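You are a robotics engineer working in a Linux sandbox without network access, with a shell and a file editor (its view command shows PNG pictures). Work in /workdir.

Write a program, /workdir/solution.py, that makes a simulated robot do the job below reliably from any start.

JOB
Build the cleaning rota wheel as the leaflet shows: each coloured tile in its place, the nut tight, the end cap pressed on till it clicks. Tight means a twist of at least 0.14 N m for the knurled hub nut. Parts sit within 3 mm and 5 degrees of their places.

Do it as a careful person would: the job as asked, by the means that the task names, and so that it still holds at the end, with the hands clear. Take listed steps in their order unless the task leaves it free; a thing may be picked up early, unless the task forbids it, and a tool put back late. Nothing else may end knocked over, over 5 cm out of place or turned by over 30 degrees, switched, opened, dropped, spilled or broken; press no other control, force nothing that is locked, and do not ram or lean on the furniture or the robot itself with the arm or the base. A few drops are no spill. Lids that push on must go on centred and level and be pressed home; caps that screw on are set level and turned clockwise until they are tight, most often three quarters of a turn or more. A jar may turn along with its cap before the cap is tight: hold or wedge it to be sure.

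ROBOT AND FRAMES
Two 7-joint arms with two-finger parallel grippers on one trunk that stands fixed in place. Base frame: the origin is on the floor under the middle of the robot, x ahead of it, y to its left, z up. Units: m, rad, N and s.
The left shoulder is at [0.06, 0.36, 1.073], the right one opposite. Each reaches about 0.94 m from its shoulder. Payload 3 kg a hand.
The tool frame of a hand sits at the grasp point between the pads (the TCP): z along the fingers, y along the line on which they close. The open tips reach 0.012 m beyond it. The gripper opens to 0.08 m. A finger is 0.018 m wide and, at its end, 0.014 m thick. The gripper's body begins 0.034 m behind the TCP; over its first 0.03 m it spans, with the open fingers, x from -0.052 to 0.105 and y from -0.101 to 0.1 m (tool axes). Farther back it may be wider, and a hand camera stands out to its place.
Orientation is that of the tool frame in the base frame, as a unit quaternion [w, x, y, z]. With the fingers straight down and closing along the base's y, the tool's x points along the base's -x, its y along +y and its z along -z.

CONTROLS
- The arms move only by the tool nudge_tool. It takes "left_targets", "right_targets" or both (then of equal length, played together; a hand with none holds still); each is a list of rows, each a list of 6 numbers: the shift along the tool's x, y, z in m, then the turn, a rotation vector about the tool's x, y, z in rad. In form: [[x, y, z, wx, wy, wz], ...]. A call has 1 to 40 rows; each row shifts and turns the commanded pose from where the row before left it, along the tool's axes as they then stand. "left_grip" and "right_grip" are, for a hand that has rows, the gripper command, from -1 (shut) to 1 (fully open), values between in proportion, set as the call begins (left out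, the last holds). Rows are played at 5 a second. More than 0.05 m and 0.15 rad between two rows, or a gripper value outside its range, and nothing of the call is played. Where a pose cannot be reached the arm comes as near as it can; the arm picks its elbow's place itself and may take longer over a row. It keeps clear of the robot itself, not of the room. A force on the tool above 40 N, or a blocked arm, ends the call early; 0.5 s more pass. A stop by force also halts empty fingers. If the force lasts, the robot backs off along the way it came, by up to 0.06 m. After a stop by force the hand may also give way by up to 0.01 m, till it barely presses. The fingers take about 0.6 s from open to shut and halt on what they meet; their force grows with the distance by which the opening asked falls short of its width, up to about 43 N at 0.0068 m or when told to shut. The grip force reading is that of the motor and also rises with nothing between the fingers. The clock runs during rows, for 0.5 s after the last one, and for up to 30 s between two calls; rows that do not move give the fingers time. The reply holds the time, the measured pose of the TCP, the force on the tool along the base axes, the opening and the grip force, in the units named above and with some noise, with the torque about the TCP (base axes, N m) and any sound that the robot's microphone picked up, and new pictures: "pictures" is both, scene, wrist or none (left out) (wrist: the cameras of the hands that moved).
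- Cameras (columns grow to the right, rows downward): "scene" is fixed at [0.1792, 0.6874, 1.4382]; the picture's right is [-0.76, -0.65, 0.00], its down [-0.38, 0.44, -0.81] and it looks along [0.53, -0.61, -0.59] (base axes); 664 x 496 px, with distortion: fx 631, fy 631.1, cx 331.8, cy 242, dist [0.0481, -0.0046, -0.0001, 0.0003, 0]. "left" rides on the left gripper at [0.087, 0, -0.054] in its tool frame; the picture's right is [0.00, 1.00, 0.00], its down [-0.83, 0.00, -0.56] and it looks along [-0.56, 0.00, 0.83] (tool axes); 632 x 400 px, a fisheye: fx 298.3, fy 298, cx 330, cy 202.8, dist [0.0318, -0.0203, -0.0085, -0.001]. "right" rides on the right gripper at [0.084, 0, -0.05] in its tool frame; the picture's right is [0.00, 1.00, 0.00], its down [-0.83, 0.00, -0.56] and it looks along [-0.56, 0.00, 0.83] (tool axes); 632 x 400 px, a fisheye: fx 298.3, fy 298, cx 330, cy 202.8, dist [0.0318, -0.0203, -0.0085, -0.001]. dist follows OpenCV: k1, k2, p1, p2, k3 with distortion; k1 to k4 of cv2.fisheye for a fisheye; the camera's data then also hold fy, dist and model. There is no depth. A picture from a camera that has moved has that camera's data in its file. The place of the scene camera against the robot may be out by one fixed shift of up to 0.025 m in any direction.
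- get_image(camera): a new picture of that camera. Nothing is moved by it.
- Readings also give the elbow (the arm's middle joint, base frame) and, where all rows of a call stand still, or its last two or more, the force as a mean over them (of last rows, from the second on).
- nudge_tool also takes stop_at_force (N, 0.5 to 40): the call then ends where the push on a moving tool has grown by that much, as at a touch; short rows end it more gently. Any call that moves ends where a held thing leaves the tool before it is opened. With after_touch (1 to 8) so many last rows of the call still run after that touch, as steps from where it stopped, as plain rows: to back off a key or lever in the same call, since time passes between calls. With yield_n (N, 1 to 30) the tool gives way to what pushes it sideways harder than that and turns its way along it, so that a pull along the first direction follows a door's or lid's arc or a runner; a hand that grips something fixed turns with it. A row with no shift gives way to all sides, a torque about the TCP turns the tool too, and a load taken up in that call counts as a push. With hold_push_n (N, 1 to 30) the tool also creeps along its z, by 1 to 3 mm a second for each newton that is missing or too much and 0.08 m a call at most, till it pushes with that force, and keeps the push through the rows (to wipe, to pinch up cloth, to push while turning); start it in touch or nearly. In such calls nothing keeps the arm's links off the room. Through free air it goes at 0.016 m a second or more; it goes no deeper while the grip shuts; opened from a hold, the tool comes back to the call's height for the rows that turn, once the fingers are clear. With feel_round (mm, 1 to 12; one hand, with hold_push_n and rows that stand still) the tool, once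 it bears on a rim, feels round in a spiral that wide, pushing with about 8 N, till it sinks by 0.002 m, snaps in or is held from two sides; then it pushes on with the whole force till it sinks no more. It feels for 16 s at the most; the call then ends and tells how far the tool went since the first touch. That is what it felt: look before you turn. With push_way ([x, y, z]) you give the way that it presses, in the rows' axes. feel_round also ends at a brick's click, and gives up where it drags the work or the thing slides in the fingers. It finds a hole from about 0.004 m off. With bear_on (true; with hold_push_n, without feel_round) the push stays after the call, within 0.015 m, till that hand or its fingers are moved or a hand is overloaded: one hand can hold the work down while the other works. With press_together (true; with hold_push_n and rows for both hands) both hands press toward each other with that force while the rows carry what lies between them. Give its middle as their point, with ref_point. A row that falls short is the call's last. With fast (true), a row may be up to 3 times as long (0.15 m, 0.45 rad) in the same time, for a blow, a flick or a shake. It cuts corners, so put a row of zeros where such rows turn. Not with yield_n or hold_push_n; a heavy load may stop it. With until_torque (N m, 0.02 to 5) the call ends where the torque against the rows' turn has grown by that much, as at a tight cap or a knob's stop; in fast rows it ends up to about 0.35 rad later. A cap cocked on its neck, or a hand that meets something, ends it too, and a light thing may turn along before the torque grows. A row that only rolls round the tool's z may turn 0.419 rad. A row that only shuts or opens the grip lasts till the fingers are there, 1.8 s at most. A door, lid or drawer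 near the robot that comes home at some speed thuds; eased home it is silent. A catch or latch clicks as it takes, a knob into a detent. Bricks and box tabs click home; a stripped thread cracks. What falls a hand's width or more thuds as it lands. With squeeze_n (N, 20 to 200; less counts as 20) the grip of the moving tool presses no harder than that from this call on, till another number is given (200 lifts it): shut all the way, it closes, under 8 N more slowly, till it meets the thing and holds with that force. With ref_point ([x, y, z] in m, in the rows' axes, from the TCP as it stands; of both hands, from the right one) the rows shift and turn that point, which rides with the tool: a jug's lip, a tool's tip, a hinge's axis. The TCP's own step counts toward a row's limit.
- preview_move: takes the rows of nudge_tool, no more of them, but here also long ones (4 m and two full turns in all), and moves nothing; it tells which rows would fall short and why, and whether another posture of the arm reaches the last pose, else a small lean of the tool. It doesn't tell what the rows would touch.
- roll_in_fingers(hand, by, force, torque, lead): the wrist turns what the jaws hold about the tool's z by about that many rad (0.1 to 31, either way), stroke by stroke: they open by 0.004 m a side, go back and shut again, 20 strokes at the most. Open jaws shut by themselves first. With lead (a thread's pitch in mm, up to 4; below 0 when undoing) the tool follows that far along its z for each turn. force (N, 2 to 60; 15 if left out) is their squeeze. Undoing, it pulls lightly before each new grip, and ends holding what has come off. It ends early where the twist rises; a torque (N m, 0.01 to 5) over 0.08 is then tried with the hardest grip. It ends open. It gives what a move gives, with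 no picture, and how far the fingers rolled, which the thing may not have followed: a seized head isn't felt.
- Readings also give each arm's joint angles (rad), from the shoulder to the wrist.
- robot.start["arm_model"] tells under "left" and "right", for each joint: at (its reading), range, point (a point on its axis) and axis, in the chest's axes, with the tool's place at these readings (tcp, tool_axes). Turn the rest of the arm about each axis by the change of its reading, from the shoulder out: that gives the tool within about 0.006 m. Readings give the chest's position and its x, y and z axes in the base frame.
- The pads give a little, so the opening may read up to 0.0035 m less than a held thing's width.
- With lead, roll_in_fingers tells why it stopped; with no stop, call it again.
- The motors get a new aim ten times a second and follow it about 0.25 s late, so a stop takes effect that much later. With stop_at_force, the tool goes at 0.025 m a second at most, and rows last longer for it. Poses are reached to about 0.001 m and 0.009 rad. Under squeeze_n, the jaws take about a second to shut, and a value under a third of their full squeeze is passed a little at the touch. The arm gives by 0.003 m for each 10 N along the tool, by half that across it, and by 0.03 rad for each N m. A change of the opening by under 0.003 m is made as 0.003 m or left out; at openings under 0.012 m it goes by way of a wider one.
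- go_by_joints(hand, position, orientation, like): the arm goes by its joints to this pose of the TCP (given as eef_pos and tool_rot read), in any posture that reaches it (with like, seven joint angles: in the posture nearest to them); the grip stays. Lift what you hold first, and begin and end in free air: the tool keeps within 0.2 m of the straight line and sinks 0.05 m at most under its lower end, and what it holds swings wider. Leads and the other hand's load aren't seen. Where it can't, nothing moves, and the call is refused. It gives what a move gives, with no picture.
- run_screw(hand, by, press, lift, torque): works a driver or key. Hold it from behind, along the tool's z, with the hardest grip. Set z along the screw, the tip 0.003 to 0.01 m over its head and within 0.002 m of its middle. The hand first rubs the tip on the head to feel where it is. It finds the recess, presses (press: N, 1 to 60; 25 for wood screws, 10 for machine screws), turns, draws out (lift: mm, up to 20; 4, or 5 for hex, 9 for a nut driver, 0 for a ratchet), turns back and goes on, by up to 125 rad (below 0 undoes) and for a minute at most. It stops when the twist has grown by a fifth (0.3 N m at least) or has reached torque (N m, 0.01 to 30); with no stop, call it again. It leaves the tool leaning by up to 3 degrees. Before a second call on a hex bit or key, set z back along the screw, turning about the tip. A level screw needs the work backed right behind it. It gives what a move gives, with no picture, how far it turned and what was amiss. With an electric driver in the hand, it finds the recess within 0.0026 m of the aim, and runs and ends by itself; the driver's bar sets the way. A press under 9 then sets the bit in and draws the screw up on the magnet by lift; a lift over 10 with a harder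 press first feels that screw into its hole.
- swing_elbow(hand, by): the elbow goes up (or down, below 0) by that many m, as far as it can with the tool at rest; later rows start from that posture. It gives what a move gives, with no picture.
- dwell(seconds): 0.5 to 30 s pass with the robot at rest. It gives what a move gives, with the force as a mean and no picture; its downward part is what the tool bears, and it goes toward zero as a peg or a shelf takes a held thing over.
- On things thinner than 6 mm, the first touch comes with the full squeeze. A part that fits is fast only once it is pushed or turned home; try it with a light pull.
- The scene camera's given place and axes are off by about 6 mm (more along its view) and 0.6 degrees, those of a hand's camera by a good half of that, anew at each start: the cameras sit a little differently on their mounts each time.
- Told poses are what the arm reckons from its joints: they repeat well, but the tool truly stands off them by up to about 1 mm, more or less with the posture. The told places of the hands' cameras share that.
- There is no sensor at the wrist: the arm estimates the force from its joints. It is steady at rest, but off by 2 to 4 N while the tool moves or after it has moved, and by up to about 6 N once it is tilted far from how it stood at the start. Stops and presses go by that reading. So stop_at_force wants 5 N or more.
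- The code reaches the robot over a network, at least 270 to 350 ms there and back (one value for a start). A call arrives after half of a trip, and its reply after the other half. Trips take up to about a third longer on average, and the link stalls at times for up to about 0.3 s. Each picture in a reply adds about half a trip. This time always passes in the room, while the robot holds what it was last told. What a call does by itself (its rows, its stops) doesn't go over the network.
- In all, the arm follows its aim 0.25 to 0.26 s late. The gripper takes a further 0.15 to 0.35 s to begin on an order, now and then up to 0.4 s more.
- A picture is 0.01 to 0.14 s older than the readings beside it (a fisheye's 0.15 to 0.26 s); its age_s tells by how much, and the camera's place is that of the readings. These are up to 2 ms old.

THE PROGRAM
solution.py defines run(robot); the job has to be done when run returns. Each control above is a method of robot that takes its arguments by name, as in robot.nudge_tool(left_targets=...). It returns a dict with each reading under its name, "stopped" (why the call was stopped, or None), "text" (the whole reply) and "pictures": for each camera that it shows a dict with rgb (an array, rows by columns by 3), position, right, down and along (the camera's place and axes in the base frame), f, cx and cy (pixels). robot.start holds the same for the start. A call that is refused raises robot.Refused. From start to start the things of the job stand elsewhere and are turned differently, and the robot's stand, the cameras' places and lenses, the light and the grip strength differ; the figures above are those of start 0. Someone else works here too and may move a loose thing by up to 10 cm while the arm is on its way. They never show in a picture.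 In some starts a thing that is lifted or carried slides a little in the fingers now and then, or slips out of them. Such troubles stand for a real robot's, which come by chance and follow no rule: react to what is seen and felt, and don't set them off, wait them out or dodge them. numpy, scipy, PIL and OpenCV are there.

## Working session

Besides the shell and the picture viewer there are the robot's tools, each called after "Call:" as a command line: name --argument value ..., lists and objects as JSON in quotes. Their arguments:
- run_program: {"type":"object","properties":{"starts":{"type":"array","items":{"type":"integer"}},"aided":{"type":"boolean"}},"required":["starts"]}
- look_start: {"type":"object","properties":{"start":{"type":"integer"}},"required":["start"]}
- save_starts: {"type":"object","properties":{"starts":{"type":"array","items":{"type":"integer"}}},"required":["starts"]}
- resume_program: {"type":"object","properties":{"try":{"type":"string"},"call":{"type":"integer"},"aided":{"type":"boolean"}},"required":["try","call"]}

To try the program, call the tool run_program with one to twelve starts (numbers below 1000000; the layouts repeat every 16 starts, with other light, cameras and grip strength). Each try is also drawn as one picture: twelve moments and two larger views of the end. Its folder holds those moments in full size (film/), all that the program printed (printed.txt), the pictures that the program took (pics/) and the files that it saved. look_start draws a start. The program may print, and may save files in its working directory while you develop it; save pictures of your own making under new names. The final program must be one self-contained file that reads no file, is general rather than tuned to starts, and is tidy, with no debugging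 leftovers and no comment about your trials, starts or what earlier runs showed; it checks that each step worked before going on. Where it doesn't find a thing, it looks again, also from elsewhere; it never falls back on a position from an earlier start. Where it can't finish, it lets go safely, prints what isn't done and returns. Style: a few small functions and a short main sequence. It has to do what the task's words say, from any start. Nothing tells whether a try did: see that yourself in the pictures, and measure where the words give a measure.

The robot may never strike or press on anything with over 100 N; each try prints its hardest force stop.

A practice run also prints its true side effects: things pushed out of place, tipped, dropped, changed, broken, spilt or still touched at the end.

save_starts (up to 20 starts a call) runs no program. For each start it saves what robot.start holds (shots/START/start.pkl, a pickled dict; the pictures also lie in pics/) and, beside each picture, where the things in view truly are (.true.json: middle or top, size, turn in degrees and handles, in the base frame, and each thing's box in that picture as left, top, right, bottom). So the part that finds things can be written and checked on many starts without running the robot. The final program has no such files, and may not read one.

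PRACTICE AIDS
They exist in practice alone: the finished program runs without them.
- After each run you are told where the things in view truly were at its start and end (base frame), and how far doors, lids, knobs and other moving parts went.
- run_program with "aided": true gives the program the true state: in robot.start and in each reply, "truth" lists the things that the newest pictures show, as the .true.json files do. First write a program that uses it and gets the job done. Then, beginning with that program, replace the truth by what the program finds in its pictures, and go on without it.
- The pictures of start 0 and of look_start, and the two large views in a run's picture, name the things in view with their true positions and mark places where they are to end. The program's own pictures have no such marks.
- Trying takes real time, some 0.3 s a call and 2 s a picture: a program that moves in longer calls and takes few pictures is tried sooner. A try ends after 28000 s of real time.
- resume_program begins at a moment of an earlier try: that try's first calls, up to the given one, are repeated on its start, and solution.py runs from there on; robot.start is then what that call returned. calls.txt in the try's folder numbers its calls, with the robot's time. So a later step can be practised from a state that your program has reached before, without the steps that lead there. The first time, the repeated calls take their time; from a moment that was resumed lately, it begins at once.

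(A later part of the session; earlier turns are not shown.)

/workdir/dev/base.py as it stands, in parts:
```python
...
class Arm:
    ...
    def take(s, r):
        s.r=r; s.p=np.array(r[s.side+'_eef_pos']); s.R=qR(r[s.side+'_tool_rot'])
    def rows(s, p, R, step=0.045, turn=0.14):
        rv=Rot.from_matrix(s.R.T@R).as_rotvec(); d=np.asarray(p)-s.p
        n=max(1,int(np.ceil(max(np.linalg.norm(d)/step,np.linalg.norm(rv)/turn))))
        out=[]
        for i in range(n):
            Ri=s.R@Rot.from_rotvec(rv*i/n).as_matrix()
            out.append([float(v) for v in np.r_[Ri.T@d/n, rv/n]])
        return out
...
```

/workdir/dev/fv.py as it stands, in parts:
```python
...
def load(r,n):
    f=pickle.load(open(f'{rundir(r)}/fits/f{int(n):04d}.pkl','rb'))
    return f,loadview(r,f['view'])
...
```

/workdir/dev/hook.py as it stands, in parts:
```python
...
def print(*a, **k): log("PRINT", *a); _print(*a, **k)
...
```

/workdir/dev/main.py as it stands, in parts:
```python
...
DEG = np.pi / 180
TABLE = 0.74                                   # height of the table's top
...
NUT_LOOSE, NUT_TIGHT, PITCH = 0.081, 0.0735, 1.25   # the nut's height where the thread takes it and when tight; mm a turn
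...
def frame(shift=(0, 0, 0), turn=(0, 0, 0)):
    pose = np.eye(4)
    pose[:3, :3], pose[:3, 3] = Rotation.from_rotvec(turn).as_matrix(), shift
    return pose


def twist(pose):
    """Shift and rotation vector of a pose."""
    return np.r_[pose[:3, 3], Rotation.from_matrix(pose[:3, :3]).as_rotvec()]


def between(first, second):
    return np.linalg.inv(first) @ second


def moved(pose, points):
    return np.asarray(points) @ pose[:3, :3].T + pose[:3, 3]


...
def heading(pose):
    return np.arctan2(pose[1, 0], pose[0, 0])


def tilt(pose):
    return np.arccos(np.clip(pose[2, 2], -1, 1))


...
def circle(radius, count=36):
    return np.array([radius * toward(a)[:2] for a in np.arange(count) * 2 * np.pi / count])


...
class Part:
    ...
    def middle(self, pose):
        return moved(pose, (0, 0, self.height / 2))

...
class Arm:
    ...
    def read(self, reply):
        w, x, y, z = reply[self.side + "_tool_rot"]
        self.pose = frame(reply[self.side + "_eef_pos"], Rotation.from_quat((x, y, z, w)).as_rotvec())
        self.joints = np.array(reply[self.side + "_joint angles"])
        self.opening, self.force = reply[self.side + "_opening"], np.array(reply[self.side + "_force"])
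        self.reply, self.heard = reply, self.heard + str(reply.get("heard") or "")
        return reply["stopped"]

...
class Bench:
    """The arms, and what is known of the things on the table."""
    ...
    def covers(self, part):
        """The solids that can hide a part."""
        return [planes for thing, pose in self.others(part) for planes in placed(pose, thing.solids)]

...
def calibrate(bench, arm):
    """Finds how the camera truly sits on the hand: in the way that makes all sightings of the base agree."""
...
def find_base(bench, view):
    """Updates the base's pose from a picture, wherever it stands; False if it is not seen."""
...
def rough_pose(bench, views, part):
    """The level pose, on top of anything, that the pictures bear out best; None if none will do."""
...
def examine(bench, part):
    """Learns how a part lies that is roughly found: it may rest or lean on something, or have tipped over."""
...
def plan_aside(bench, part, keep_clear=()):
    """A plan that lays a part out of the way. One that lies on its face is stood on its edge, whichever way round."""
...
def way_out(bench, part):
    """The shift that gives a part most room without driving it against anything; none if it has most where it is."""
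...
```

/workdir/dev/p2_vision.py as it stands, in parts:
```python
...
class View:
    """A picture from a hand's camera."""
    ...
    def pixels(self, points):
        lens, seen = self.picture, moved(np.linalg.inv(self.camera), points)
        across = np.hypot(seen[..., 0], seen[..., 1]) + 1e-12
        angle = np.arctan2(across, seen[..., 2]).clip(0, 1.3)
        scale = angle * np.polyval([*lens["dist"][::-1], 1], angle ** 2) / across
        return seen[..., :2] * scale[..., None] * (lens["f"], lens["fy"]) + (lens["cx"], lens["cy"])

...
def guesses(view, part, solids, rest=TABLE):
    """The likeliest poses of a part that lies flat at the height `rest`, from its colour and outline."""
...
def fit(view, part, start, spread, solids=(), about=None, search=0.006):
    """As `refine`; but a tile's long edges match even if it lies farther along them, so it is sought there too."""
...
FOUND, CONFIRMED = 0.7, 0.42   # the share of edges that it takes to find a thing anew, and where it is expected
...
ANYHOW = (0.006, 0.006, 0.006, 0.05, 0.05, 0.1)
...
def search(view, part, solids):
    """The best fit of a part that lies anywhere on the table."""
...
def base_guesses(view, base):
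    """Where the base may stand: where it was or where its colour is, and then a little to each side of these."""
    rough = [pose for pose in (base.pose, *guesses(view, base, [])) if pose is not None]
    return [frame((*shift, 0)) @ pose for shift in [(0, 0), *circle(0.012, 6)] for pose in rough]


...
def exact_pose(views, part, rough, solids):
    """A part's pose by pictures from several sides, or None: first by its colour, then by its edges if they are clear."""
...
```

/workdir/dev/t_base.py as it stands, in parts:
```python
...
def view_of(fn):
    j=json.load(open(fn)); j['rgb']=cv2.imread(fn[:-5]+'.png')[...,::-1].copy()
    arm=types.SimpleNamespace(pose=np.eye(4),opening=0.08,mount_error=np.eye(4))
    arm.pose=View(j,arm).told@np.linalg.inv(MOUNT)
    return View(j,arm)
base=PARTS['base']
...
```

View /tmp/v.png

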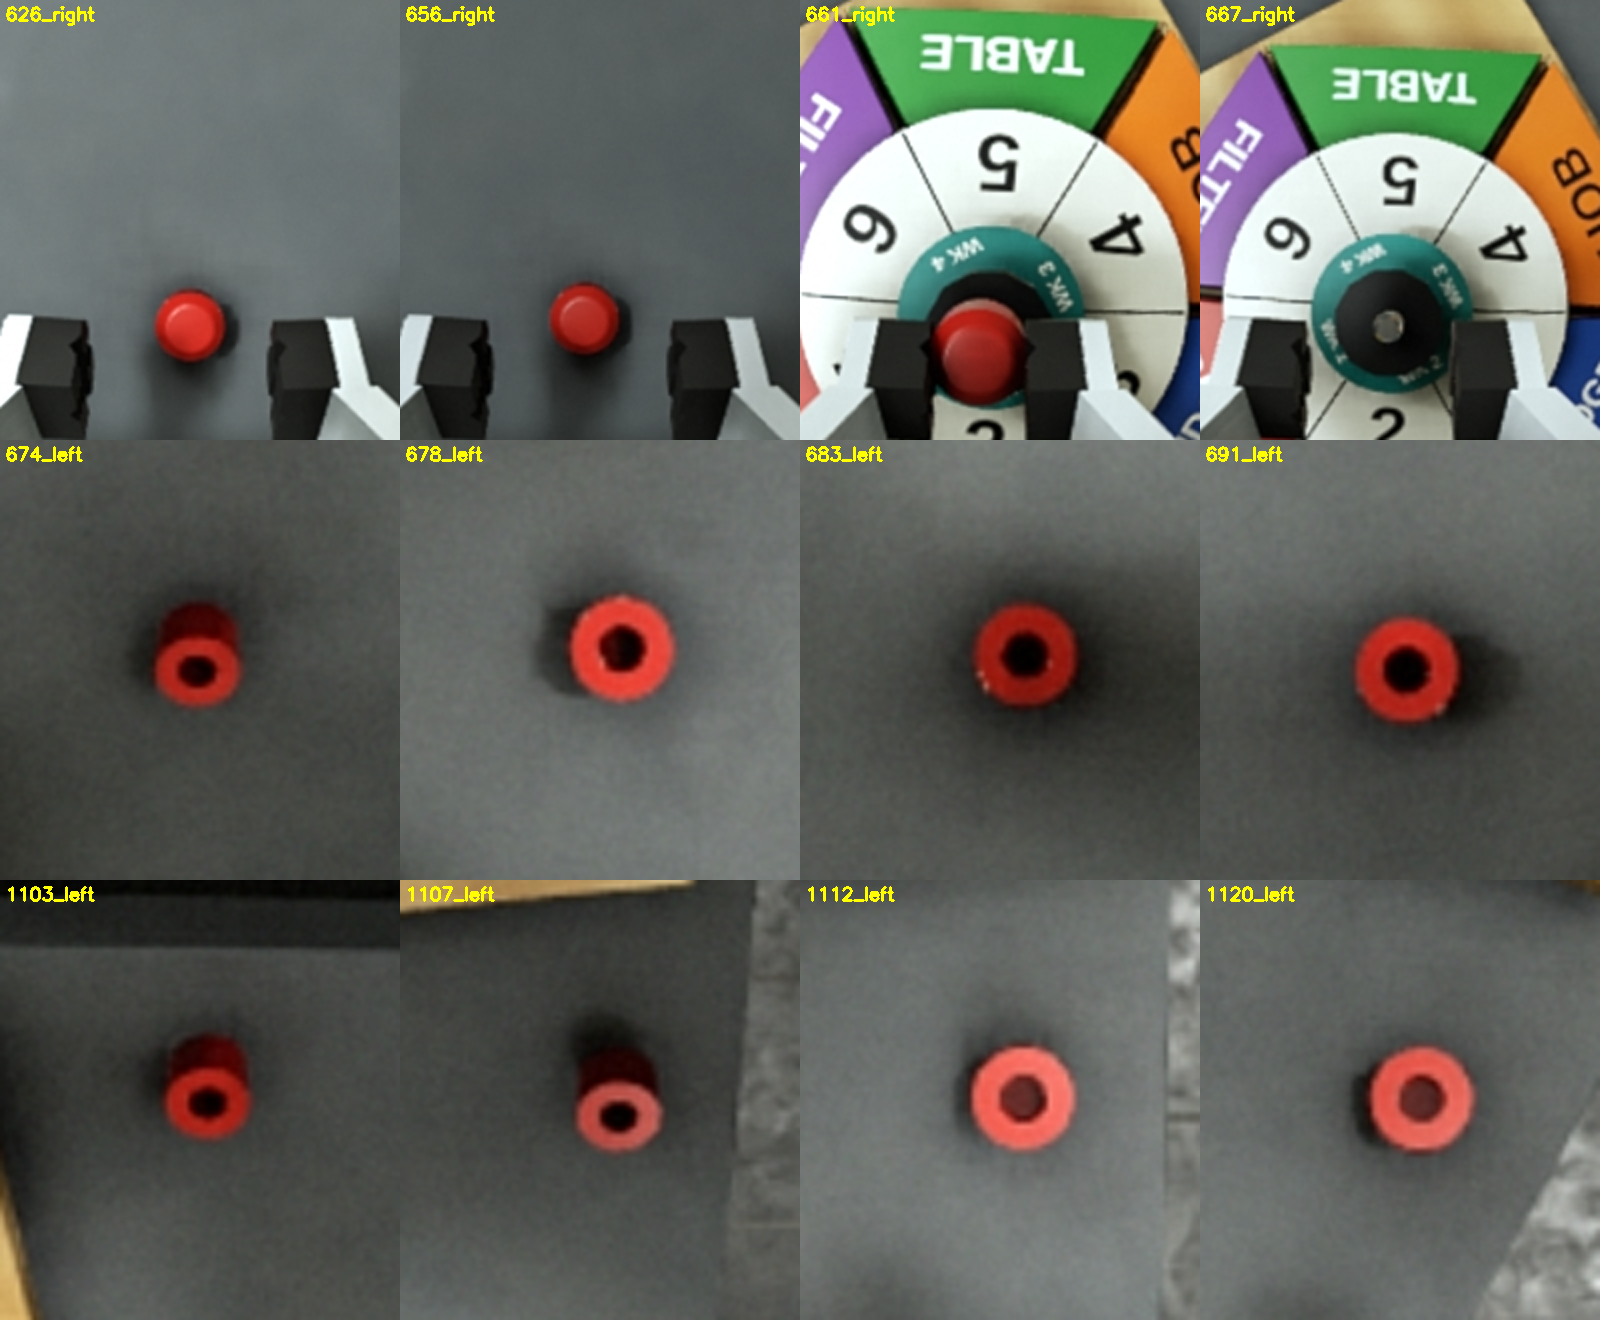

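```bash
cd /workdir && cat dev/fv.py | head -60; ls dev shots | head -120; cat dev/t_disc2.py | head -50
```

```text
"""python3 dev/fv.py run fitno [fitno...] : refit with current code and draw"""
import sys,pickle,json,time,types,glob
exec(open('/workdir/dev/main.py').read())
np.set_printoptions(precision=2,suppress=True,linewidth=200)
PARTS={p.name:p for p in [make_base(),*make_kit().values()]}
def rundir(r): return glob.glob(f"/workdir/runs/{int(str(r).split(chr(58))[0]):03d}_start"+(str(r).split(chr(58))[1] if chr(58) in str(r) else "*"))[0]
def loadview(r,name):
    v=pickle.load(open(f'{rundir(r)}/fits/{name}.pkl','rb'))
    view=View(v['picture'],types.SimpleNamespace(pose=v['tool'],opening=v['opening'],mount_error=v['err'])); view.truth=v['truth']
    return view
def load(r,n):
    f=pickle.load(open(f'{rundir(r)}/fits/f{int(n):04d}.pkl','rb'))
    return f,loadview(r,f['view'])
def draw(view,part,poses,solids=(),S=2):
    im=cv2.resize(view.rgb.clip(0,255).astype(np.uint8),None,fx=S,fy=S,interpolation=cv2.INTER_CUBIC)
    for pose,c in zip(poses,[(0,255,255),(255,0,255),(0,255,0)]):
        P=moved(pose,part.edges[:,:3]); ok=view.shows(P,solids)
        for p in view.pixels(P[ok]): cv2.circle(im,(int(round((p[0]+.5)*S-.5)),int(round((p[1]+.5)*S-.5))),1,c,-1)
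    return im
if __name__=='__main__':
    ims=[]
    for n in sys.argv[2:]:
        f,view=load(sys.argv[1],n); part=PARTS[f['name']]
        pose,share=fit(view,part,f['start'],f['spread'],f['solids'],f['about'],f['search'])
        print(n,f['name'],'was %.2f now %.2f'%(f['share'],share),pose[:3,3]*1e3,'tilt %.1f'%(tilt(pose)/DEG))
        ims.append(draw(view,part,[f['start'],pose],f['solids'],2 if len(sys.argv)<5 else 1))
    if len(ims)>2:
        ims+= [ims[0]*0]*(len(ims)%2); ims=[np.hstack(ims[i:i+2]) for i in range(0,len(ims),2)]
    cv2.imwrite('/tmp/v.png',np.vstack(ims)[...,::-1])
dev:
askew.py
base.py
build.sh
cam.py
colours.py
drop.py
embed.py
fit.pkl
fitbase.py
flip.py
fv.py
hook.py
iktest.py
kin.py
main.py
old
p1_model.py
p2_vision.py
p3_arm.py
p4_job.py
resume.py
showfit.py
slip.py
study.py
sum.sh
t_base.py
t_base2.py
t_disc.py
t_disc2.py
t_drop.py
t_exact.py
t_fail.py
t_find.py
t_flip.py
t_fold.py
t_free.py
t_geo.py
t_ink.py
t_ins.py
t_long.py
t_moved.py
t_plan.py
t_print.py
t_rough.py
t_shape.py
t_share.py
t_sil.py
t_sim.py
t_spoke.py
t_turn.py
t_who.py

shots:
0
1
10
11
12
13
14
15
2
3
4
5
6
7
8
9
import sys; args=sys.argv[1:]; sys.argv=sys.argv[:1]; __name__='x'
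exec(open('/workdir/dev/fv.py').read())
for name,key,mod in ('week disc','week',90),('room number wheel','room',60):
  part=PARTS[name]; print(name)
  for d in args:
    st=int(d.split('start')[-1]); r=d.split('/')[-1][:3]+':'+str(st)
    T={}
    for fn in glob.glob(f'/workdir/shots/{st%16}/pics/*.true.json'):
        for t in json.load(open(fn))['things']: T[t['name']]=t
    t=[v for k,v in T.items() if key in k][0]
    fs=[pickle.load(open(fn,'rb')) for fn in sorted(glob.glob(d+'/fits/f*.pkl'))]
    held=[i for i,f in enumerate(fs) if f['name']==name and f['about'] is not None]
    pick=max(i for i,f in enumerate(fs[:held[0]]) if f['name']==name)
    f=fs[pick]; p=by_print(loadview(r,f['view']),part,f['pose'])
    e=(heading(p)/DEG-t['yaw']-90+mod/2)%mod-mod/2
    row=f"{st} pick err {e:5.1f} (moved {np.linalg.norm(p[:2,3]-t['centre'][:2])*1e3:.0f})"
    for i in held[-2:]:
        f=fs[i]; a,ang=read_print(loadview(r,f['view']),part,f['pose']); ch=twist(between(f['start'],f['pose']))
        row+=f" | hand {ang/DEG:5.1f}({a:.2f}) sh {f['share']:.2f} slid {np.linalg.norm(ch[:3])*1e3:.1f}"
    put=[f for f in fs[held[-1]:] if f['name']==name and f['about'] is None][0]
    b=[f for f in fs[held[-1]:] if f['name']=='base' and f['view']==put['view']][0]
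    a,ang=read_print(loadview(r,put['view']),part,put['pose'])
    row+=f" | put {(ang+heading(put['pose'])-heading(b['pose']))/DEG:5.1f}({a:.2f})"
    print(row)
```

```bash
cd /workdir && cat > /tmp/b95.py <<'E'
import sys; run=sys.argv[1]; sys.argv=sys.argv[:1]
exec(open('/workdir/dev/t_base.py').read())
fs=sorted([f for f in glob.glob(f'/workdir/runs/{run}/pics/*.json') if 'scene' not in f],key=lambda f:int(f.split('/')[-1].split('_')[0]))
base.pose=None
for fn in fs[:18]:
    v=view_of(fn); r=None
    for g in base_guesses(v,base):
        p,s=fit(v,base,g,ANYHOW,search=0.012)
        if s>0.6: r=(p[:3,3]*1e3).round(),round(heading(p)/DEG),round(s,2); base.pose=p; break
    print(fn.split('/')[-1],r)
E
python3 /tmp/b95.py 035_start95
```

```text
(no output)
```

Call:
save_starts --starts '[101]'

```text
shots/101: start.pkl, pics/000_scene.true.json, pics/000_right.true.json, pics/000_left.true.json
```

```bash
cd /workdir && ls runs/035_start95 runs/035_start95/pics | head -30; ls -d runs/035_*; for d in runs/035_*; do echo $d $(ls $d/pics 2>/dev/null | wc -l); done; cat dev/flip.py dev/drop.py dev/t_flip.py
```

```text
runs/035_start95:
calls.txt
film
film.png
pics
printed.txt
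solution.py

runs/035_start95/pics:
000_left.json
000_left.png
000_right.json
000_right.png
000_scene.json
000_scene.png
004_right.json
004_right.png
008_right.json
008_right.png
013_right.json
013_right.png
018_right.json
018_right.png
023_right.json
023_right.png
027_right.json
027_right.png
030_right.json
030_right.png
036_right.json
runs/035_start100
runs/035_start101
runs/035_start102
runs/035_start103
runs/035_start104
runs/035_start105
runs/035_start86
runs/035_start95
runs/035_start96
runs/035_start97
runs/035_start98
runs/035_start99
runs/035_start100 174
runs/035_start101 508
runs/035_start102 138
runs/035_start103 222
runs/035_start104 148
runs/035_start105 142
runs/035_start86 154
runs/035_start95 148
runs/035_start96 142
runs/035_start97 134
runs/035_start98 122
runs/035_start99 140
# ---- test: turn the disc face down with the program's own means (by lying about the print), then let it recover
_read_print = read_print
_LIE = [False]
def read_print(view, part, pose):
    strength, turn = _read_print(view, part, pose)
    if part.name == 'week disc': log('   print', round(strength, 3))
    return (0.04 - strength if _LIE[0] else strength), turn
def _flat(bench, part):
    if part.pose is None: raise Trouble("not to be seen")
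    if is_level(part.pose): return True
    set_aside(bench, part)
def assemble(bench):
    for arm in bench.arms[::-1]: calibrate(bench, arm)
    survey(bench); bench.stand = bench.base.pose[:2, 3].copy()
    disc = bench.kit['disc']
    for lie in True, False:
        _LIE[0] = lie; log('=== LIE', lie)
        examine(bench, disc); persist(bench, _flat, disc)
        bench.arms[0].look(); log('=== DONE', _pp(disc, disc.pose))
def _drop(bench, part, x, y, z, turn=0.0, tip=(0, 0, 0)):
    """Drops the part with its underside's middle at (x, y, z) in the base's frame."""
    log("=== DROP", part.name, x, y, z, turn, tip)
    goal = bench.base.pose @ frame((x, y, z))
    legs = [(lying(part), frame(goal[:3, 3], (0, 0, heading(part.pose) + turn)), 0)]
    plans = reachable_plans(bench, part, legs, False)
    pts = bench.obstacles(part)
    for plan in plans:
        plan.opening = min(part.width + 0.012, 0.08)
        if clearance(hand_solids(plan.opening), [plan.take, plan.put], pts[pts[:, 2] > hand_bottom(plan.take, part.width)]) > 0.002: break
    else:
        log("no drop plan"); return False
    arm = plan.arm
    look_closely(bench, plan); held = pick(plan)
    high = 0.125
    arm.follow([plan.take, lifted(plan.take, TABLE + high - plan.start[2, 3]), lifted(plan.put, TABLE + high - plan.goal[2, 3]), plan.put])
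    if np.any(tip): arm.move(arm.pose @ frame(turn=tip))
    arm.grip(part.width + 0.015); arm.move(raised(arm.pose, 0.04)); arm.look()
    log("dropped:", _truth(part)); part.done = False; bench.handled = part
    return True
def _lay(bench, part):
    if part.pose is None: raise Trouble(f"the {part.name} is not to be seen")
    if is_level(part.pose) and part.pose[2, 3] < TABLE + 0.003 and not in_lane(bench, bench.base.pose[:2, 3] + 1e-4).count(part): return True
    set_aside(bench, part)
def _recover(bench, part, step=None):
    survey(bench, part); log("after survey", _pp(part, part.pose))
    try: persist(bench, step or _lay, part)
    except Trouble as t:
        log("FAILED", t); return False
    log("=== RECOVERED", _pp(part, part.pose)); return True
import sys; sys.path.insert(0,'/workdir/dev')
from t_plan import *
b=world(8); b.base.pose[:2,3]=NEAR
for k in list(b.kit)[:8]: b.kit[k].done=True
d=b.kit['disc']
for k in ('collar','nut','cap'): b.kit[k].pose=None
for x,y,z in (0.56,-0.16,0),(0.56,0.26,0),(0.7,-0.16,0),(0.7,0.26,0),(0.8,-0.2,0),(0.8,0.25,0),(0.62,-0.02,0.031),(0.6,0.1,0.031),(0.74,0.1,0.031),(0.58,0.03,0.031),(0.7,-0.03,0.031),(0.86,0.05,0):
    line=f'{x} {y}: '; t=time.time()
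    d.pose=d.pose_about((x,y,TABLE+z+0.006),(3.1,0,0))
    pl=plan_aside(b,d)
    line+=('--' if pl is None else f"{pl.arm.side[0]}{wrapped(pl.take[3])/DEG:.0f}>{wrapped(pl.put[3])/DEG:.0f} l{pl.take[4]/DEG:.0f} c{pl.cost:.1f} lift {pl.lift} to {pl.goal[:2,3]} take {pl.take[:3]*1e3}")
    if pl:
        for a in range(0,360,45):
            d.pose=d.pose_about((*pl.goal[:2,3],TABLE+0.0274),1.57*toward(a*DEG))
            q=plan_aside(b,d); line+=' -' if q is None else f' {q.cost:.0f}'
        real=tool_pose(pl.put)@between(tool_pose(pl.take),d.pose_about((x,y,TABLE+z+0.006),(np.pi,0,0)))
        d.pose=d.pose_about((*pl.goal[:2,3],TABLE+0.0274),twist(real)[3:]); q=plan_aside(b,d)
        line+=f' | next tilt {tilt(real)/DEG:.0f} '+('--' if q is None else f"{q.arm.side[0]}{wrapped(q.take[3])/DEG:.0f}>{wrapped(q.put[3])/DEG:.0f} l{q.take[4]/DEG:.0f}>{q.put[4]/DEG:.0f} c{q.cost:.1f}")
    print(line,'%.0fs'%(time.time()-t),flush=True)
```

```bash
cd /workdir && sed -i 's/run=sys.argv\[1\]/RUN=sys.argv[1]/; s/{run}/{RUN}/' /tmp/b95.py && python3 /tmp/b95.py 035_start95; cat dev/t_plan.py | head -40
```

```text
000_left.json (array([741.,  52., 738.]), -7, np.float64(0.75))
000_right.json (array([734.,  52., 737.]), -7, np.float64(0.82))
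004_right.json (array([732.,  50., 738.]), -7, np.float64(0.9))
008_right.json (array([732.,  49., 738.]), -7, np.float64(0.8))
013_right.json (array([639.,  61., 739.]), -7, np.float64(0.95))
018_right.json (array([642.,  61., 740.]), -7, np.float64(0.96))
023_right.json (array([642.,  57., 738.]), -7, np.float64(0.89))
027_right.json (array([640.,  57., 737.]), -7, np.float64(0.86))
030_right.json (array([639.,  57., 738.]), -7, np.float64(0.79))
036_right.json (array([639.,  61., 739.]), -7, np.float64(0.94))
041_right.json (array([642.,  61., 739.]), -7, np.float64(0.94))
046_right.json (array([643.,  57., 738.]), -8, np.float64(0.9))
051_left.json (array([645.,  59., 735.]), -7, np.float64(0.84))
055_left.json (array([644.,  60., 735.]), -7, np.float64(0.8))
060_left.json (array([639.,  62., 735.]), -7, np.float64(0.9))
065_left.json (array([639.,  59., 734.]), -7, np.float64(0.94))
070_left.json (array([640.,  56., 734.]), -7, np.float64(0.93))
075_left.json (array([643.,  54., 735.]), -7, np.float64(0.89))
import sys,pickle,json,time,types
exec(open('dev/main.py').read())
np.set_printoptions(precision=2,suppress=True,linewidth=200)
NAME=dict(room='wheel',week='disc',brass='collar',knurled='nut',end='cap',rota='base')
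def world(i):
    st=pickle.load(open(f'shots/{i}/start.pkl','rb'))
    T={NAME.get(t['name'].split()[0],t['name'].split()[0]):t for t in json.load(open(f'shots/{i}/pics/000_scene.true.json'))['things']}
    b=Bench(types.SimpleNamespace(start=st))
    b.base.pose=frame((*T['base']['centre'][:2],TABLE),(0,0,(T['base']['yaw']+90)*DEG))@frame((0.012,0,0))
    b.stand=b.base.pose[:2,3].copy()
    for k,p in b.kit.items(): p.pose=frame((*T[k]['centre'][:2],TABLE),(0,0,(T[k]['yaw']+(-90 if p.is_tile else 90))*DEG))
    b.leaflet.pose=next(guesses(View(st['pictures']['left'],b.arms[0]),b.leaflet,[]),None)
    return b
if __name__=='__main__':
  for i in map(int,sys.argv[1:]):
    b=world(i); line=f'{i}: '; t0=time.time()
    for k,p in b.kit.items():
        if k=='orange' and b.base.pose[0,3]>0.68: b.base.pose[0,3]=0.67
        if k=='cap': b.base.pose[0,3]=b.stand[0]
        line+=f'\n   {k}:' if k in('purple','spacer','collar') else f' | {k}:'
        for n in range(3):
            pl=best_plan(b,p)
            line+=('NONE' if pl is None else f" {pl.arm.side[0]} {wrapped(pl.take[3])/DEG:.0f}>{(wrapped(pl.take[3])+pl.put[3]-pl.take[3])/DEG:.0f} l{pl.take[4]/DEG:.0f} o{(pl.opening-p.width)*1e3:.0f} h{pl.lift*1e3:.0f} c{pl.cost:.1f}")
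            if pl is None or pl.seating: break
            p.pose=pl.goal; line+=f' @{pl.goal[:2,3]}'
        p.done=True
    print(line,'%.0fs'%(time.time()-t0),flush=True)
```

```bash
cd /workdir && cat > dev/t_101.py <<'E'
"""rebuilds the state of 035_start101 from its pictures"""
import sys; sys.argv=sys.argv[:1]
exec(open('/workdir/dev/t_base.py').read())
D='/workdir/runs/035_start101/pics/'
class R:
    start=pickle.load(open('/workdir/shots/101/start.pkl','rb')); Refused=Exception
B=Bench(R); ARM={a.side:a for a in B.arms}
def V(n):
    v=view_of(D+n+'.json'); v.arm.mount_error=ARM[n.split('_')[1]].mount_error; return v
def _sight(bench,arm):
    out=[]
    for n in {'right':['004','008','013','018','023'],'left':['028','032','037','042','048','053']}[arm.side]:
        v=V(n+'_'+arm.side)
        for g in base_guesses(v,bench.base):
            p,s=fit(v,bench.base,g,ANYHOW,search=0.012)
            if s>0.6: bench.base.pose=p; out.append((v,between(v.camera,p))); break
    return out[1:]
sight_base=_sight; B.use=lambda a:a
for a in B.arms[::-1]: calibrate(B,a); print(a.side,twist(a.mount_error)*1e3,B.base.pose[:3,3])
B.stand,B.facing=B.base.pose[:2,3].copy(),heading(B.base.pose)
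B.leaflet.pose=next(guesses(V('057_left'),B.leaflet,[]))
for p in list(B.kit.values())[:-1]: p.done=True
B.kit['nut'].seat=frame((0,0,NUT_TIGHT)); cap=B.kit['cap']
def pp(p): return 'None' if p is None else f"middle {cap.middle(p)*1e3} tilt {tilt(p)/DEG:.0f} toward {np.arctan2(p[1,2],p[0,2])/DEG:.0f} z {p[2,3]*1e3:.1f}"
def ppl(p): return None if p is None else f"{p.arm.side} take {p.take[:3]*1e3} aim {p.take[3]/DEG:.0f}->{p.put[3]/DEG:.0f} lean {p.take[4]/DEG:.0f}->{p.put[4]/DEG:.0f} roll {p.take[5]/DEG:.0f} back {p.grasp[3]:.3f} open {p.opening:.3f} lift {p.lift} put {p.put[:3]*1e3} cost {p.cost:.1f}"
def again(sv,names):
    global look_round
    v=V(sv); find_base(B,v); cap.pose=None
    pose,share=search(v,cap,B.covers(cap)); cap.pose=pose if share>FOUND else rough_pose(B,[v],cap)
    look_round=lambda b,p:[V(n) for n in names]
    examine(B,cap); print(sv,'base',B.base.pose[:2,3]*1e3,pp(cap.pose))
    pl=plan_aside(B,cap); print('   ',ppl(pl),'way out',way_out(B,cap)*1e3)
    return pl
if __name__=='x' and not globals().get('QUIET'):
    print(find_base(B,V('630_left')),B.base.pose[:3,3])
    pickle.dump(dict(err=[a.mount_error for a in B.arms],parked=[False,False],base=B.base.pose,stand=B.stand,leaflet=B.leaflet.pose,kit={k:(p.pose,p.done) for k,p in B.kit.items()},nut=B.kit['nut'].seat),open('/workdir/runs/035_start101/state1.pkl','wb'))
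    again('671_left',[f'{n}_left' for n in (674,678,683,687,691)])
    again('705_left',[f'{n}_left' for n in (708,712,717,721,725)])
    again('1046_left',[f'{n}_left' for n in (1049,1054,1058,1062)])
    again('1072_left',[f'{n}_left' for n in (1075,1079,1083,1087)])
    again('1123_left',[f'{n}_left' for n in (1130,1134,1138,1142,1146)])
E
python3 dev/t_101.py
```

```text
right [ 3.85  2.18 -7.58  4.12  3.45  2.17] [0.76 0.04 0.74]
left [-1.19 -1.67 -2.04 -1.75  0.21 -1.03] [0.76 0.05 0.74]
True [0.75 0.05 0.74]
671_left base [754.29  46.59] middle [860.89 246.83 747.75] tilt 178 toward -90 z 755.5
    None way out [-120.    0.    0.]
705_left base [671.53  51.46] middle [860.76 246.64 747.75] tilt 178 toward -90 z 755.5
    None way out [-120.    0.    0.]
1046_left base [671.59  51.45] middle [887.8  246.15 747.75] tilt 178 toward -90 z 755.5
    None way out [-120.    0.    0.]
1072_left base [671.47  51.25] middle [879.3  246.07 752.08] tilt 61 toward 173 z 748.3
    left take [873.16 247.34 759.6 ] aim -180->-180 lean -30->30 roll 8 back 0.003 open 0.034 lift 0.04 put [542.5  220.   756.89] cost 0.9 way out [-120.    0.    0.]
1123_left base [671.57  51.31] NoneTraceback (most recent call last):
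  File "/workdir/dev/t_101.py", line 41, in <module>
    again('1123_left',[f'{n}_left' for n in (1130,1134,1138,1142,1146)])
    ~~~~~^^^^^^^^^^^^^^^^^^^^^^^^^^^^^^^^^^^^^^^^^^^^^^^^^^^^^^^^^^^^^^^
  File "/workdir/dev/t_101.py", line 32, in again
    pl=plan_aside(B,cap); print('   ',ppl(pl),'way out',way_out(B,cap)*1e3)
  File "<string>", line 1156, in plan_aside
  File "<string>", line 1150, in free_spots
  File "<string>", line 57, in heading
TypeError: 'NoneType' object is not subscriptable
```

```bash
cd /workdir && python3 - <<'E'
import cv2,numpy as np
P='runs/035_start101/pics/'
def crop(n,x0,y0,w,h,S):
    im=cv2.imread(P+n+'.png')[y0:y0+h,x0:x0+w]
    im=cv2.resize(im,None,fx=S,fy=S,interpolation=cv2.INTER_CUBIC)
    cv2.putText(im,n,(5,20),0,0.6,(0,255,255),2); return im
b=[crop(n,290,165,80,80,4) for n in('1075_left','1079_left','1083_left','1087_left')]
cv2.imwrite('/tmp/v.png',np.hstack(b))
E
grep -l "free_pose end cap" runs/*/log.txt | head -20; grep -h "< examine" runs/*/log.txt | wc -l; for f in $(grep -l "> examine end cap" runs/*/log.txt); do echo $f; grep -A400 "> examine end cap" $f | grep -E "< examine" | head -8 | cut -c1-200; done | head -80
```

```text
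runs/019_start7/log.txt
runs/021_start0/log.txt
runs/025_start6/log.txt
runs/025_start7/log.txt
runs/025_start8/log.txt
runs/027_start25/log.txt
runs/031_start59/log.txt
230
runs/019_start7/log.txt
[39] < examine middle [ 772.15 -154.65  751.06] tilt 74 toward -175 h -11 TRUE [([0.772, -0.154, 0.749], 90, -85.0)] cpu 2.1
[87] < examine middle [ 729.87 -137.9   748.72] tilt 8 toward -44 h 0 TRUE [([0.73, -0.137, 0.748], 0, -20.0)] cpu 2.4
[143] < examine middle [709.05   4.23 778.92] tilt 0 toward 41 h 0 TRUE [([0.708, 0.003, 0.785], 0, 19.0)] cpu 1.7
[193] < examine middle [724.02  44.94 777.81] tilt 0 toward -10 h 0 TRUE [([0.723, 0.043, 0.785], 0, 19.0)] cpu 2.0
[243] < examine middle [740.44  86.45 780.95] tilt 1 toward -136 h -0 TRUE [([0.74, 0.083, 0.785], 0, 20.0)] cpu 2.8
[275] < examine middle [740.32  86.76 780.84] tilt 1 toward -110 h 0 TRUE [([0.74, 0.083, 0.785], 0, 20.0)] cpu 2.0
[307] < examine middle [740.34  86.36 781.24] tilt 1 toward -124 h -0 TRUE [([0.74, 0.083, 0.785], 0, 20.0)] cpu 2.2
[339] < examine middle [740.35  86.28 781.29] tilt 1 toward -139 h -0 TRUE [([0.74, 0.083, 0.785], 0, 20.0)] cpu 2.3
runs/021_start0/log.txt
[81] < examine middle [541.36 217.75 750.8 ] tilt 98 toward 32 h -70 TRUE [([0.541, 0.217, 0.749], 90, -63.0)] cpu 2.1
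[122] < examine None cpu 3.2
[149] < examine middle [536.68 218.64 747.75] tilt 1 toward 170 h 1 TRUE [([0.536, 0.218, 0.748], 180, -43.0)] cpu 1.7
runs/025_start6/log.txt
[803] < examine middle [729.75 -92.45 751.92] tilt 62 toward -71 h 10 TRUE [([0.73, -0.091, 0.749], 89, -151.0)] cpu 3.9
[839] < examine middle [ 617.03 -137.47  747.75] tilt 178 toward -90 h 0 TRUE [([0.618, -0.138, 0.748], 180, 162.0)] cpu 2.2
[883] < examine middle [ 541.24 -133.7   751.46] tilt 80 toward -99 h -7 TRUE [([0.542, -0.134, 0.749], 90, 173.0)] cpu 2.4
[915] < examine middle [ 536.58 -140.33  747.75] tilt 1 toward 177 h 1 TRUE [([0.537, -0.141, 0.748], 0, 176.0)] cpu 2.4
runs/025_start7/log.txt
[1205] < examine middle [ 597.08 -259.54  747.75] tilt 1 toward 126 h 0 TRUE [([0.597, -0.259, 0.748], 0, -89.0)] cpu 2.4
runs/025_start8/log.txt
[865] < examine middle [708.71 -83.4  747.75] tilt 1 toward -147 h -0 TRUE [([0.709, -0.084, 0.748], 0, -118.0)] cpu 2.2
runs/027_start25/log.txt
[383] < examine middle [ 636.91 -331.62  747.75] tilt 1 toward -154 h -0 TRUE [] cpu 1.9
runs/031_start59/log.txt
[385] < examine middle [ 541.57 -267.15  747.75] tilt 1 toward 168 h 0 TRUE [] cpu 2.6
```

View /tmp/v.png

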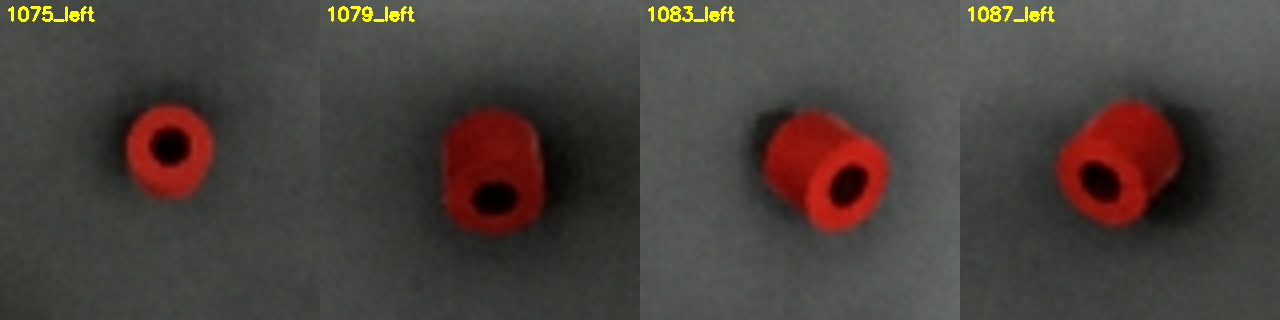

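```bash
cd /workdir && cat > dev/t_bore.py <<'E'
import io,contextlib
QUIET=True
exec(open('/workdir/dev/t_101.py').read())
cases=[]
for fn in sorted(glob.glob('/workdir/runs/*/free*.pkl')):
    d=pickle.load(open(fn,'rb'))
    if d['name']!='end cap' or int(fn.split('/')[-2][:3])<19: continue
    vs=[View(v['picture'],types.SimpleNamespace(pose=v['tool'],opening=v['opening'],mount_error=v['err'])) for v in d['views']]
    t=[(x['centre'],x['tilt']) for x in d['truth'] or [] if 'end' in x['name']]
    cases.append((fn[14:],vs,d['rough'],d['solids'],t))
for xy,names in [((.608,-.29),[f'{n}_right' for n in (634,639,643,647,651)]),((.861,.247),[f'{n}_left' for n in (674,678,683,687,691)]),((.866,.247),[f'{n}_left' for n in (739,743,747,752)]),((.888,.246),[f'{n}_left' for n in (1049,1054,1058,1062)]),((.881,.246),[f'{n}_left' for n in (1075,1079,1083,1087)]),((.537,.219),[f'{n}_left' for n in (1130,1134,1138,1142,1146)])]:
    cases.append((names[0],[V(n) for n in names],frame((*xy,TABLE)),[],None))
out=[];rows=[]
for name,vs,rough,solids,t in cases:
    p=exact_pose(vs,cap,rough,solids)
    if p is None: print(name,None); continue
    out.append((name,[dict(picture=v.picture,tool=v.tool,err=v.arm.mount_error) for v in vs],p,t))
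    ims=[]
    for v in vs:
        c=v.pixels(cap.middle(p)); im=cv2.getRectSubPix(v.rgb.clip(0,255).astype(np.uint8),(44,44),tuple(map(float,c))); im=cv2.resize(im,None,fx=2.5,fy=2.5,interpolation=cv2.INTER_CUBIC)
        q=((v.pixels(moved(p,(0,0,cap.height)))-c+22)*2.5).astype(int); cv2.circle(im,tuple(map(int,q)),2,(0,255,255),-1); ims.append(im)
    ims+=[ims[0]*0]*(5-len(ims)); r=np.hstack(ims); cv2.putText(r,str(len(out)-1),(2,14),0,0.5,(255,255,0),1); rows.append(r)
    print(len(out)-1,name,pp(p),t,flush=True)
pickle.dump(out,open('/tmp/bore.pkl','wb'))
rows+=[rows[0]*0]*(-len(rows)%3); n=len(rows)//3
cv2.imwrite('/tmp/v.png',np.hstack([np.vstack(rows[i*n:(i+1)*n]) for i in range(3)])[...,::-1])
E
python3 dev/t_bore.py
```

```text
right [ 3.85  2.18 -7.58  4.12  3.45  2.17] [0.76 0.04 0.74]
left [-1.19 -1.67 -2.04 -1.75  0.21 -1.03] [0.76 0.05 0.74]
0 019_start7/free0039.pkl middle [ 772.05 -154.64  751.3 ] tilt 78 toward -175 z 749.7 [([0.772, -0.154, 0.749], 90)]
1 019_start7/free0087.pkl middle [ 729.96 -137.71  747.69] tilt 1 toward -167 z 739.9 [([0.73, -0.137, 0.748], 0)]
2 019_start7/free0143.pkl middle [709.01   3.79 782.46] tilt 0 toward 45 z 774.7 [([0.708, 0.003, 0.785], 0)]
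3 019_start7/free0193.pkl middle [723.78  44.36 783.  ] tilt 0 toward -123 z 775.3 [([0.723, 0.043, 0.785], 0)]
4 019_start7/free0243.pkl middle [739.83  84.61 782.93] tilt 1 toward -127 z 775.2 [([0.74, 0.083, 0.785], 0)]
5 019_start7/free0275.pkl middle [739.73  84.67 782.85] tilt 1 toward -110 z 775.1 [([0.74, 0.083, 0.785], 0)]
6 019_start7/free0307.pkl middle [739.89  84.74 783.  ] tilt 1 toward -122 z 775.2 [([0.74, 0.083, 0.785], 0)]
7 019_start7/free0339.pkl middle [739.84  84.57 782.89] tilt 1 toward -146 z 775.1 [([0.74, 0.083, 0.785], 0)]
8 019_start7/free0371.pkl middle [739.89  84.62 782.79] tilt 1 toward -148 z 775.0 [([0.74, 0.083, 0.785], 0)]
9 019_start7/free0403.pkl middle [739.83  84.56 783.28] tilt 0 toward 17 z 775.5 [([0.74, 0.083, 0.785], 0)]
10 021_start0/free0081.pkl middle [541.47 217.93 750.65] tilt 81 toward -150 z 749.4 [([0.541, 0.217, 0.749], 90)]
021_start0/free0122.pkl None
11 021_start0/free0149.pkl middle [536.68 218.65 750.57] tilt 1 toward -171 z 742.8 [([0.536, 0.218, 0.748], 180)]
12 025_start6/free0803.pkl middle [729.8  -92.51 751.66] tilt 65 toward -69 z 748.4 [([0.73, -0.091, 0.749], 89)]
13 025_start6/free0839.pkl middle [ 617.04 -137.47  750.73] tilt 1 toward -163 z 743.0 [([0.618, -0.138, 0.748], 180)]
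14 025_start6/free0883.pkl middle [ 541.04 -133.63  751.54] tilt 81 toward -99 z 750.3 [([0.542, -0.134, 0.749], 90)]
15 025_start6/free0915.pkl middle [ 536.57 -140.35  748.  ] tilt 1 toward 176 z 740.2 [([0.537, -0.141, 0.748], 0)]
16 025_start7/free1205.pkl middle [ 597.08 -259.54  748.11] tilt 1 toward 126 z 740.4 [([0.597, -0.259, 0.748], 0)]
17 025_start8/free0865.pkl middle [708.71 -83.4  747.95] tilt 1 toward -147 z 740.2 [([0.709, -0.084, 0.748], 0)]
18 027_start25/free0383.pkl middle [ 636.91 -331.62  748.03] tilt 1 toward -154 z 740.3 []
19 031_start59/free0385.pkl middle [ 541.57 -267.15  747.52] tilt 1 toward 168 z 739.8 []
20 634_right middle [ 608.93 -290.66  747.82] tilt 2 toward -169 z 740.1 None
21 674_left middle [860.92 246.79 750.34] tilt 1 toward -156 z 742.6 None
22 739_left middle [862.82 246.66 750.42] tilt 1 toward 174 z 742.7 None
23 1049_left middle [887.84 246.14 750.34] tilt 0 toward -175 z 742.6 None
24 1075_left middle [879.23 245.94 752.18] tilt 61 toward 179 z 748.5 None
25 1130_left middle [535.92 218.59 750.62] tilt 1 toward -126 z 742.9 None
```

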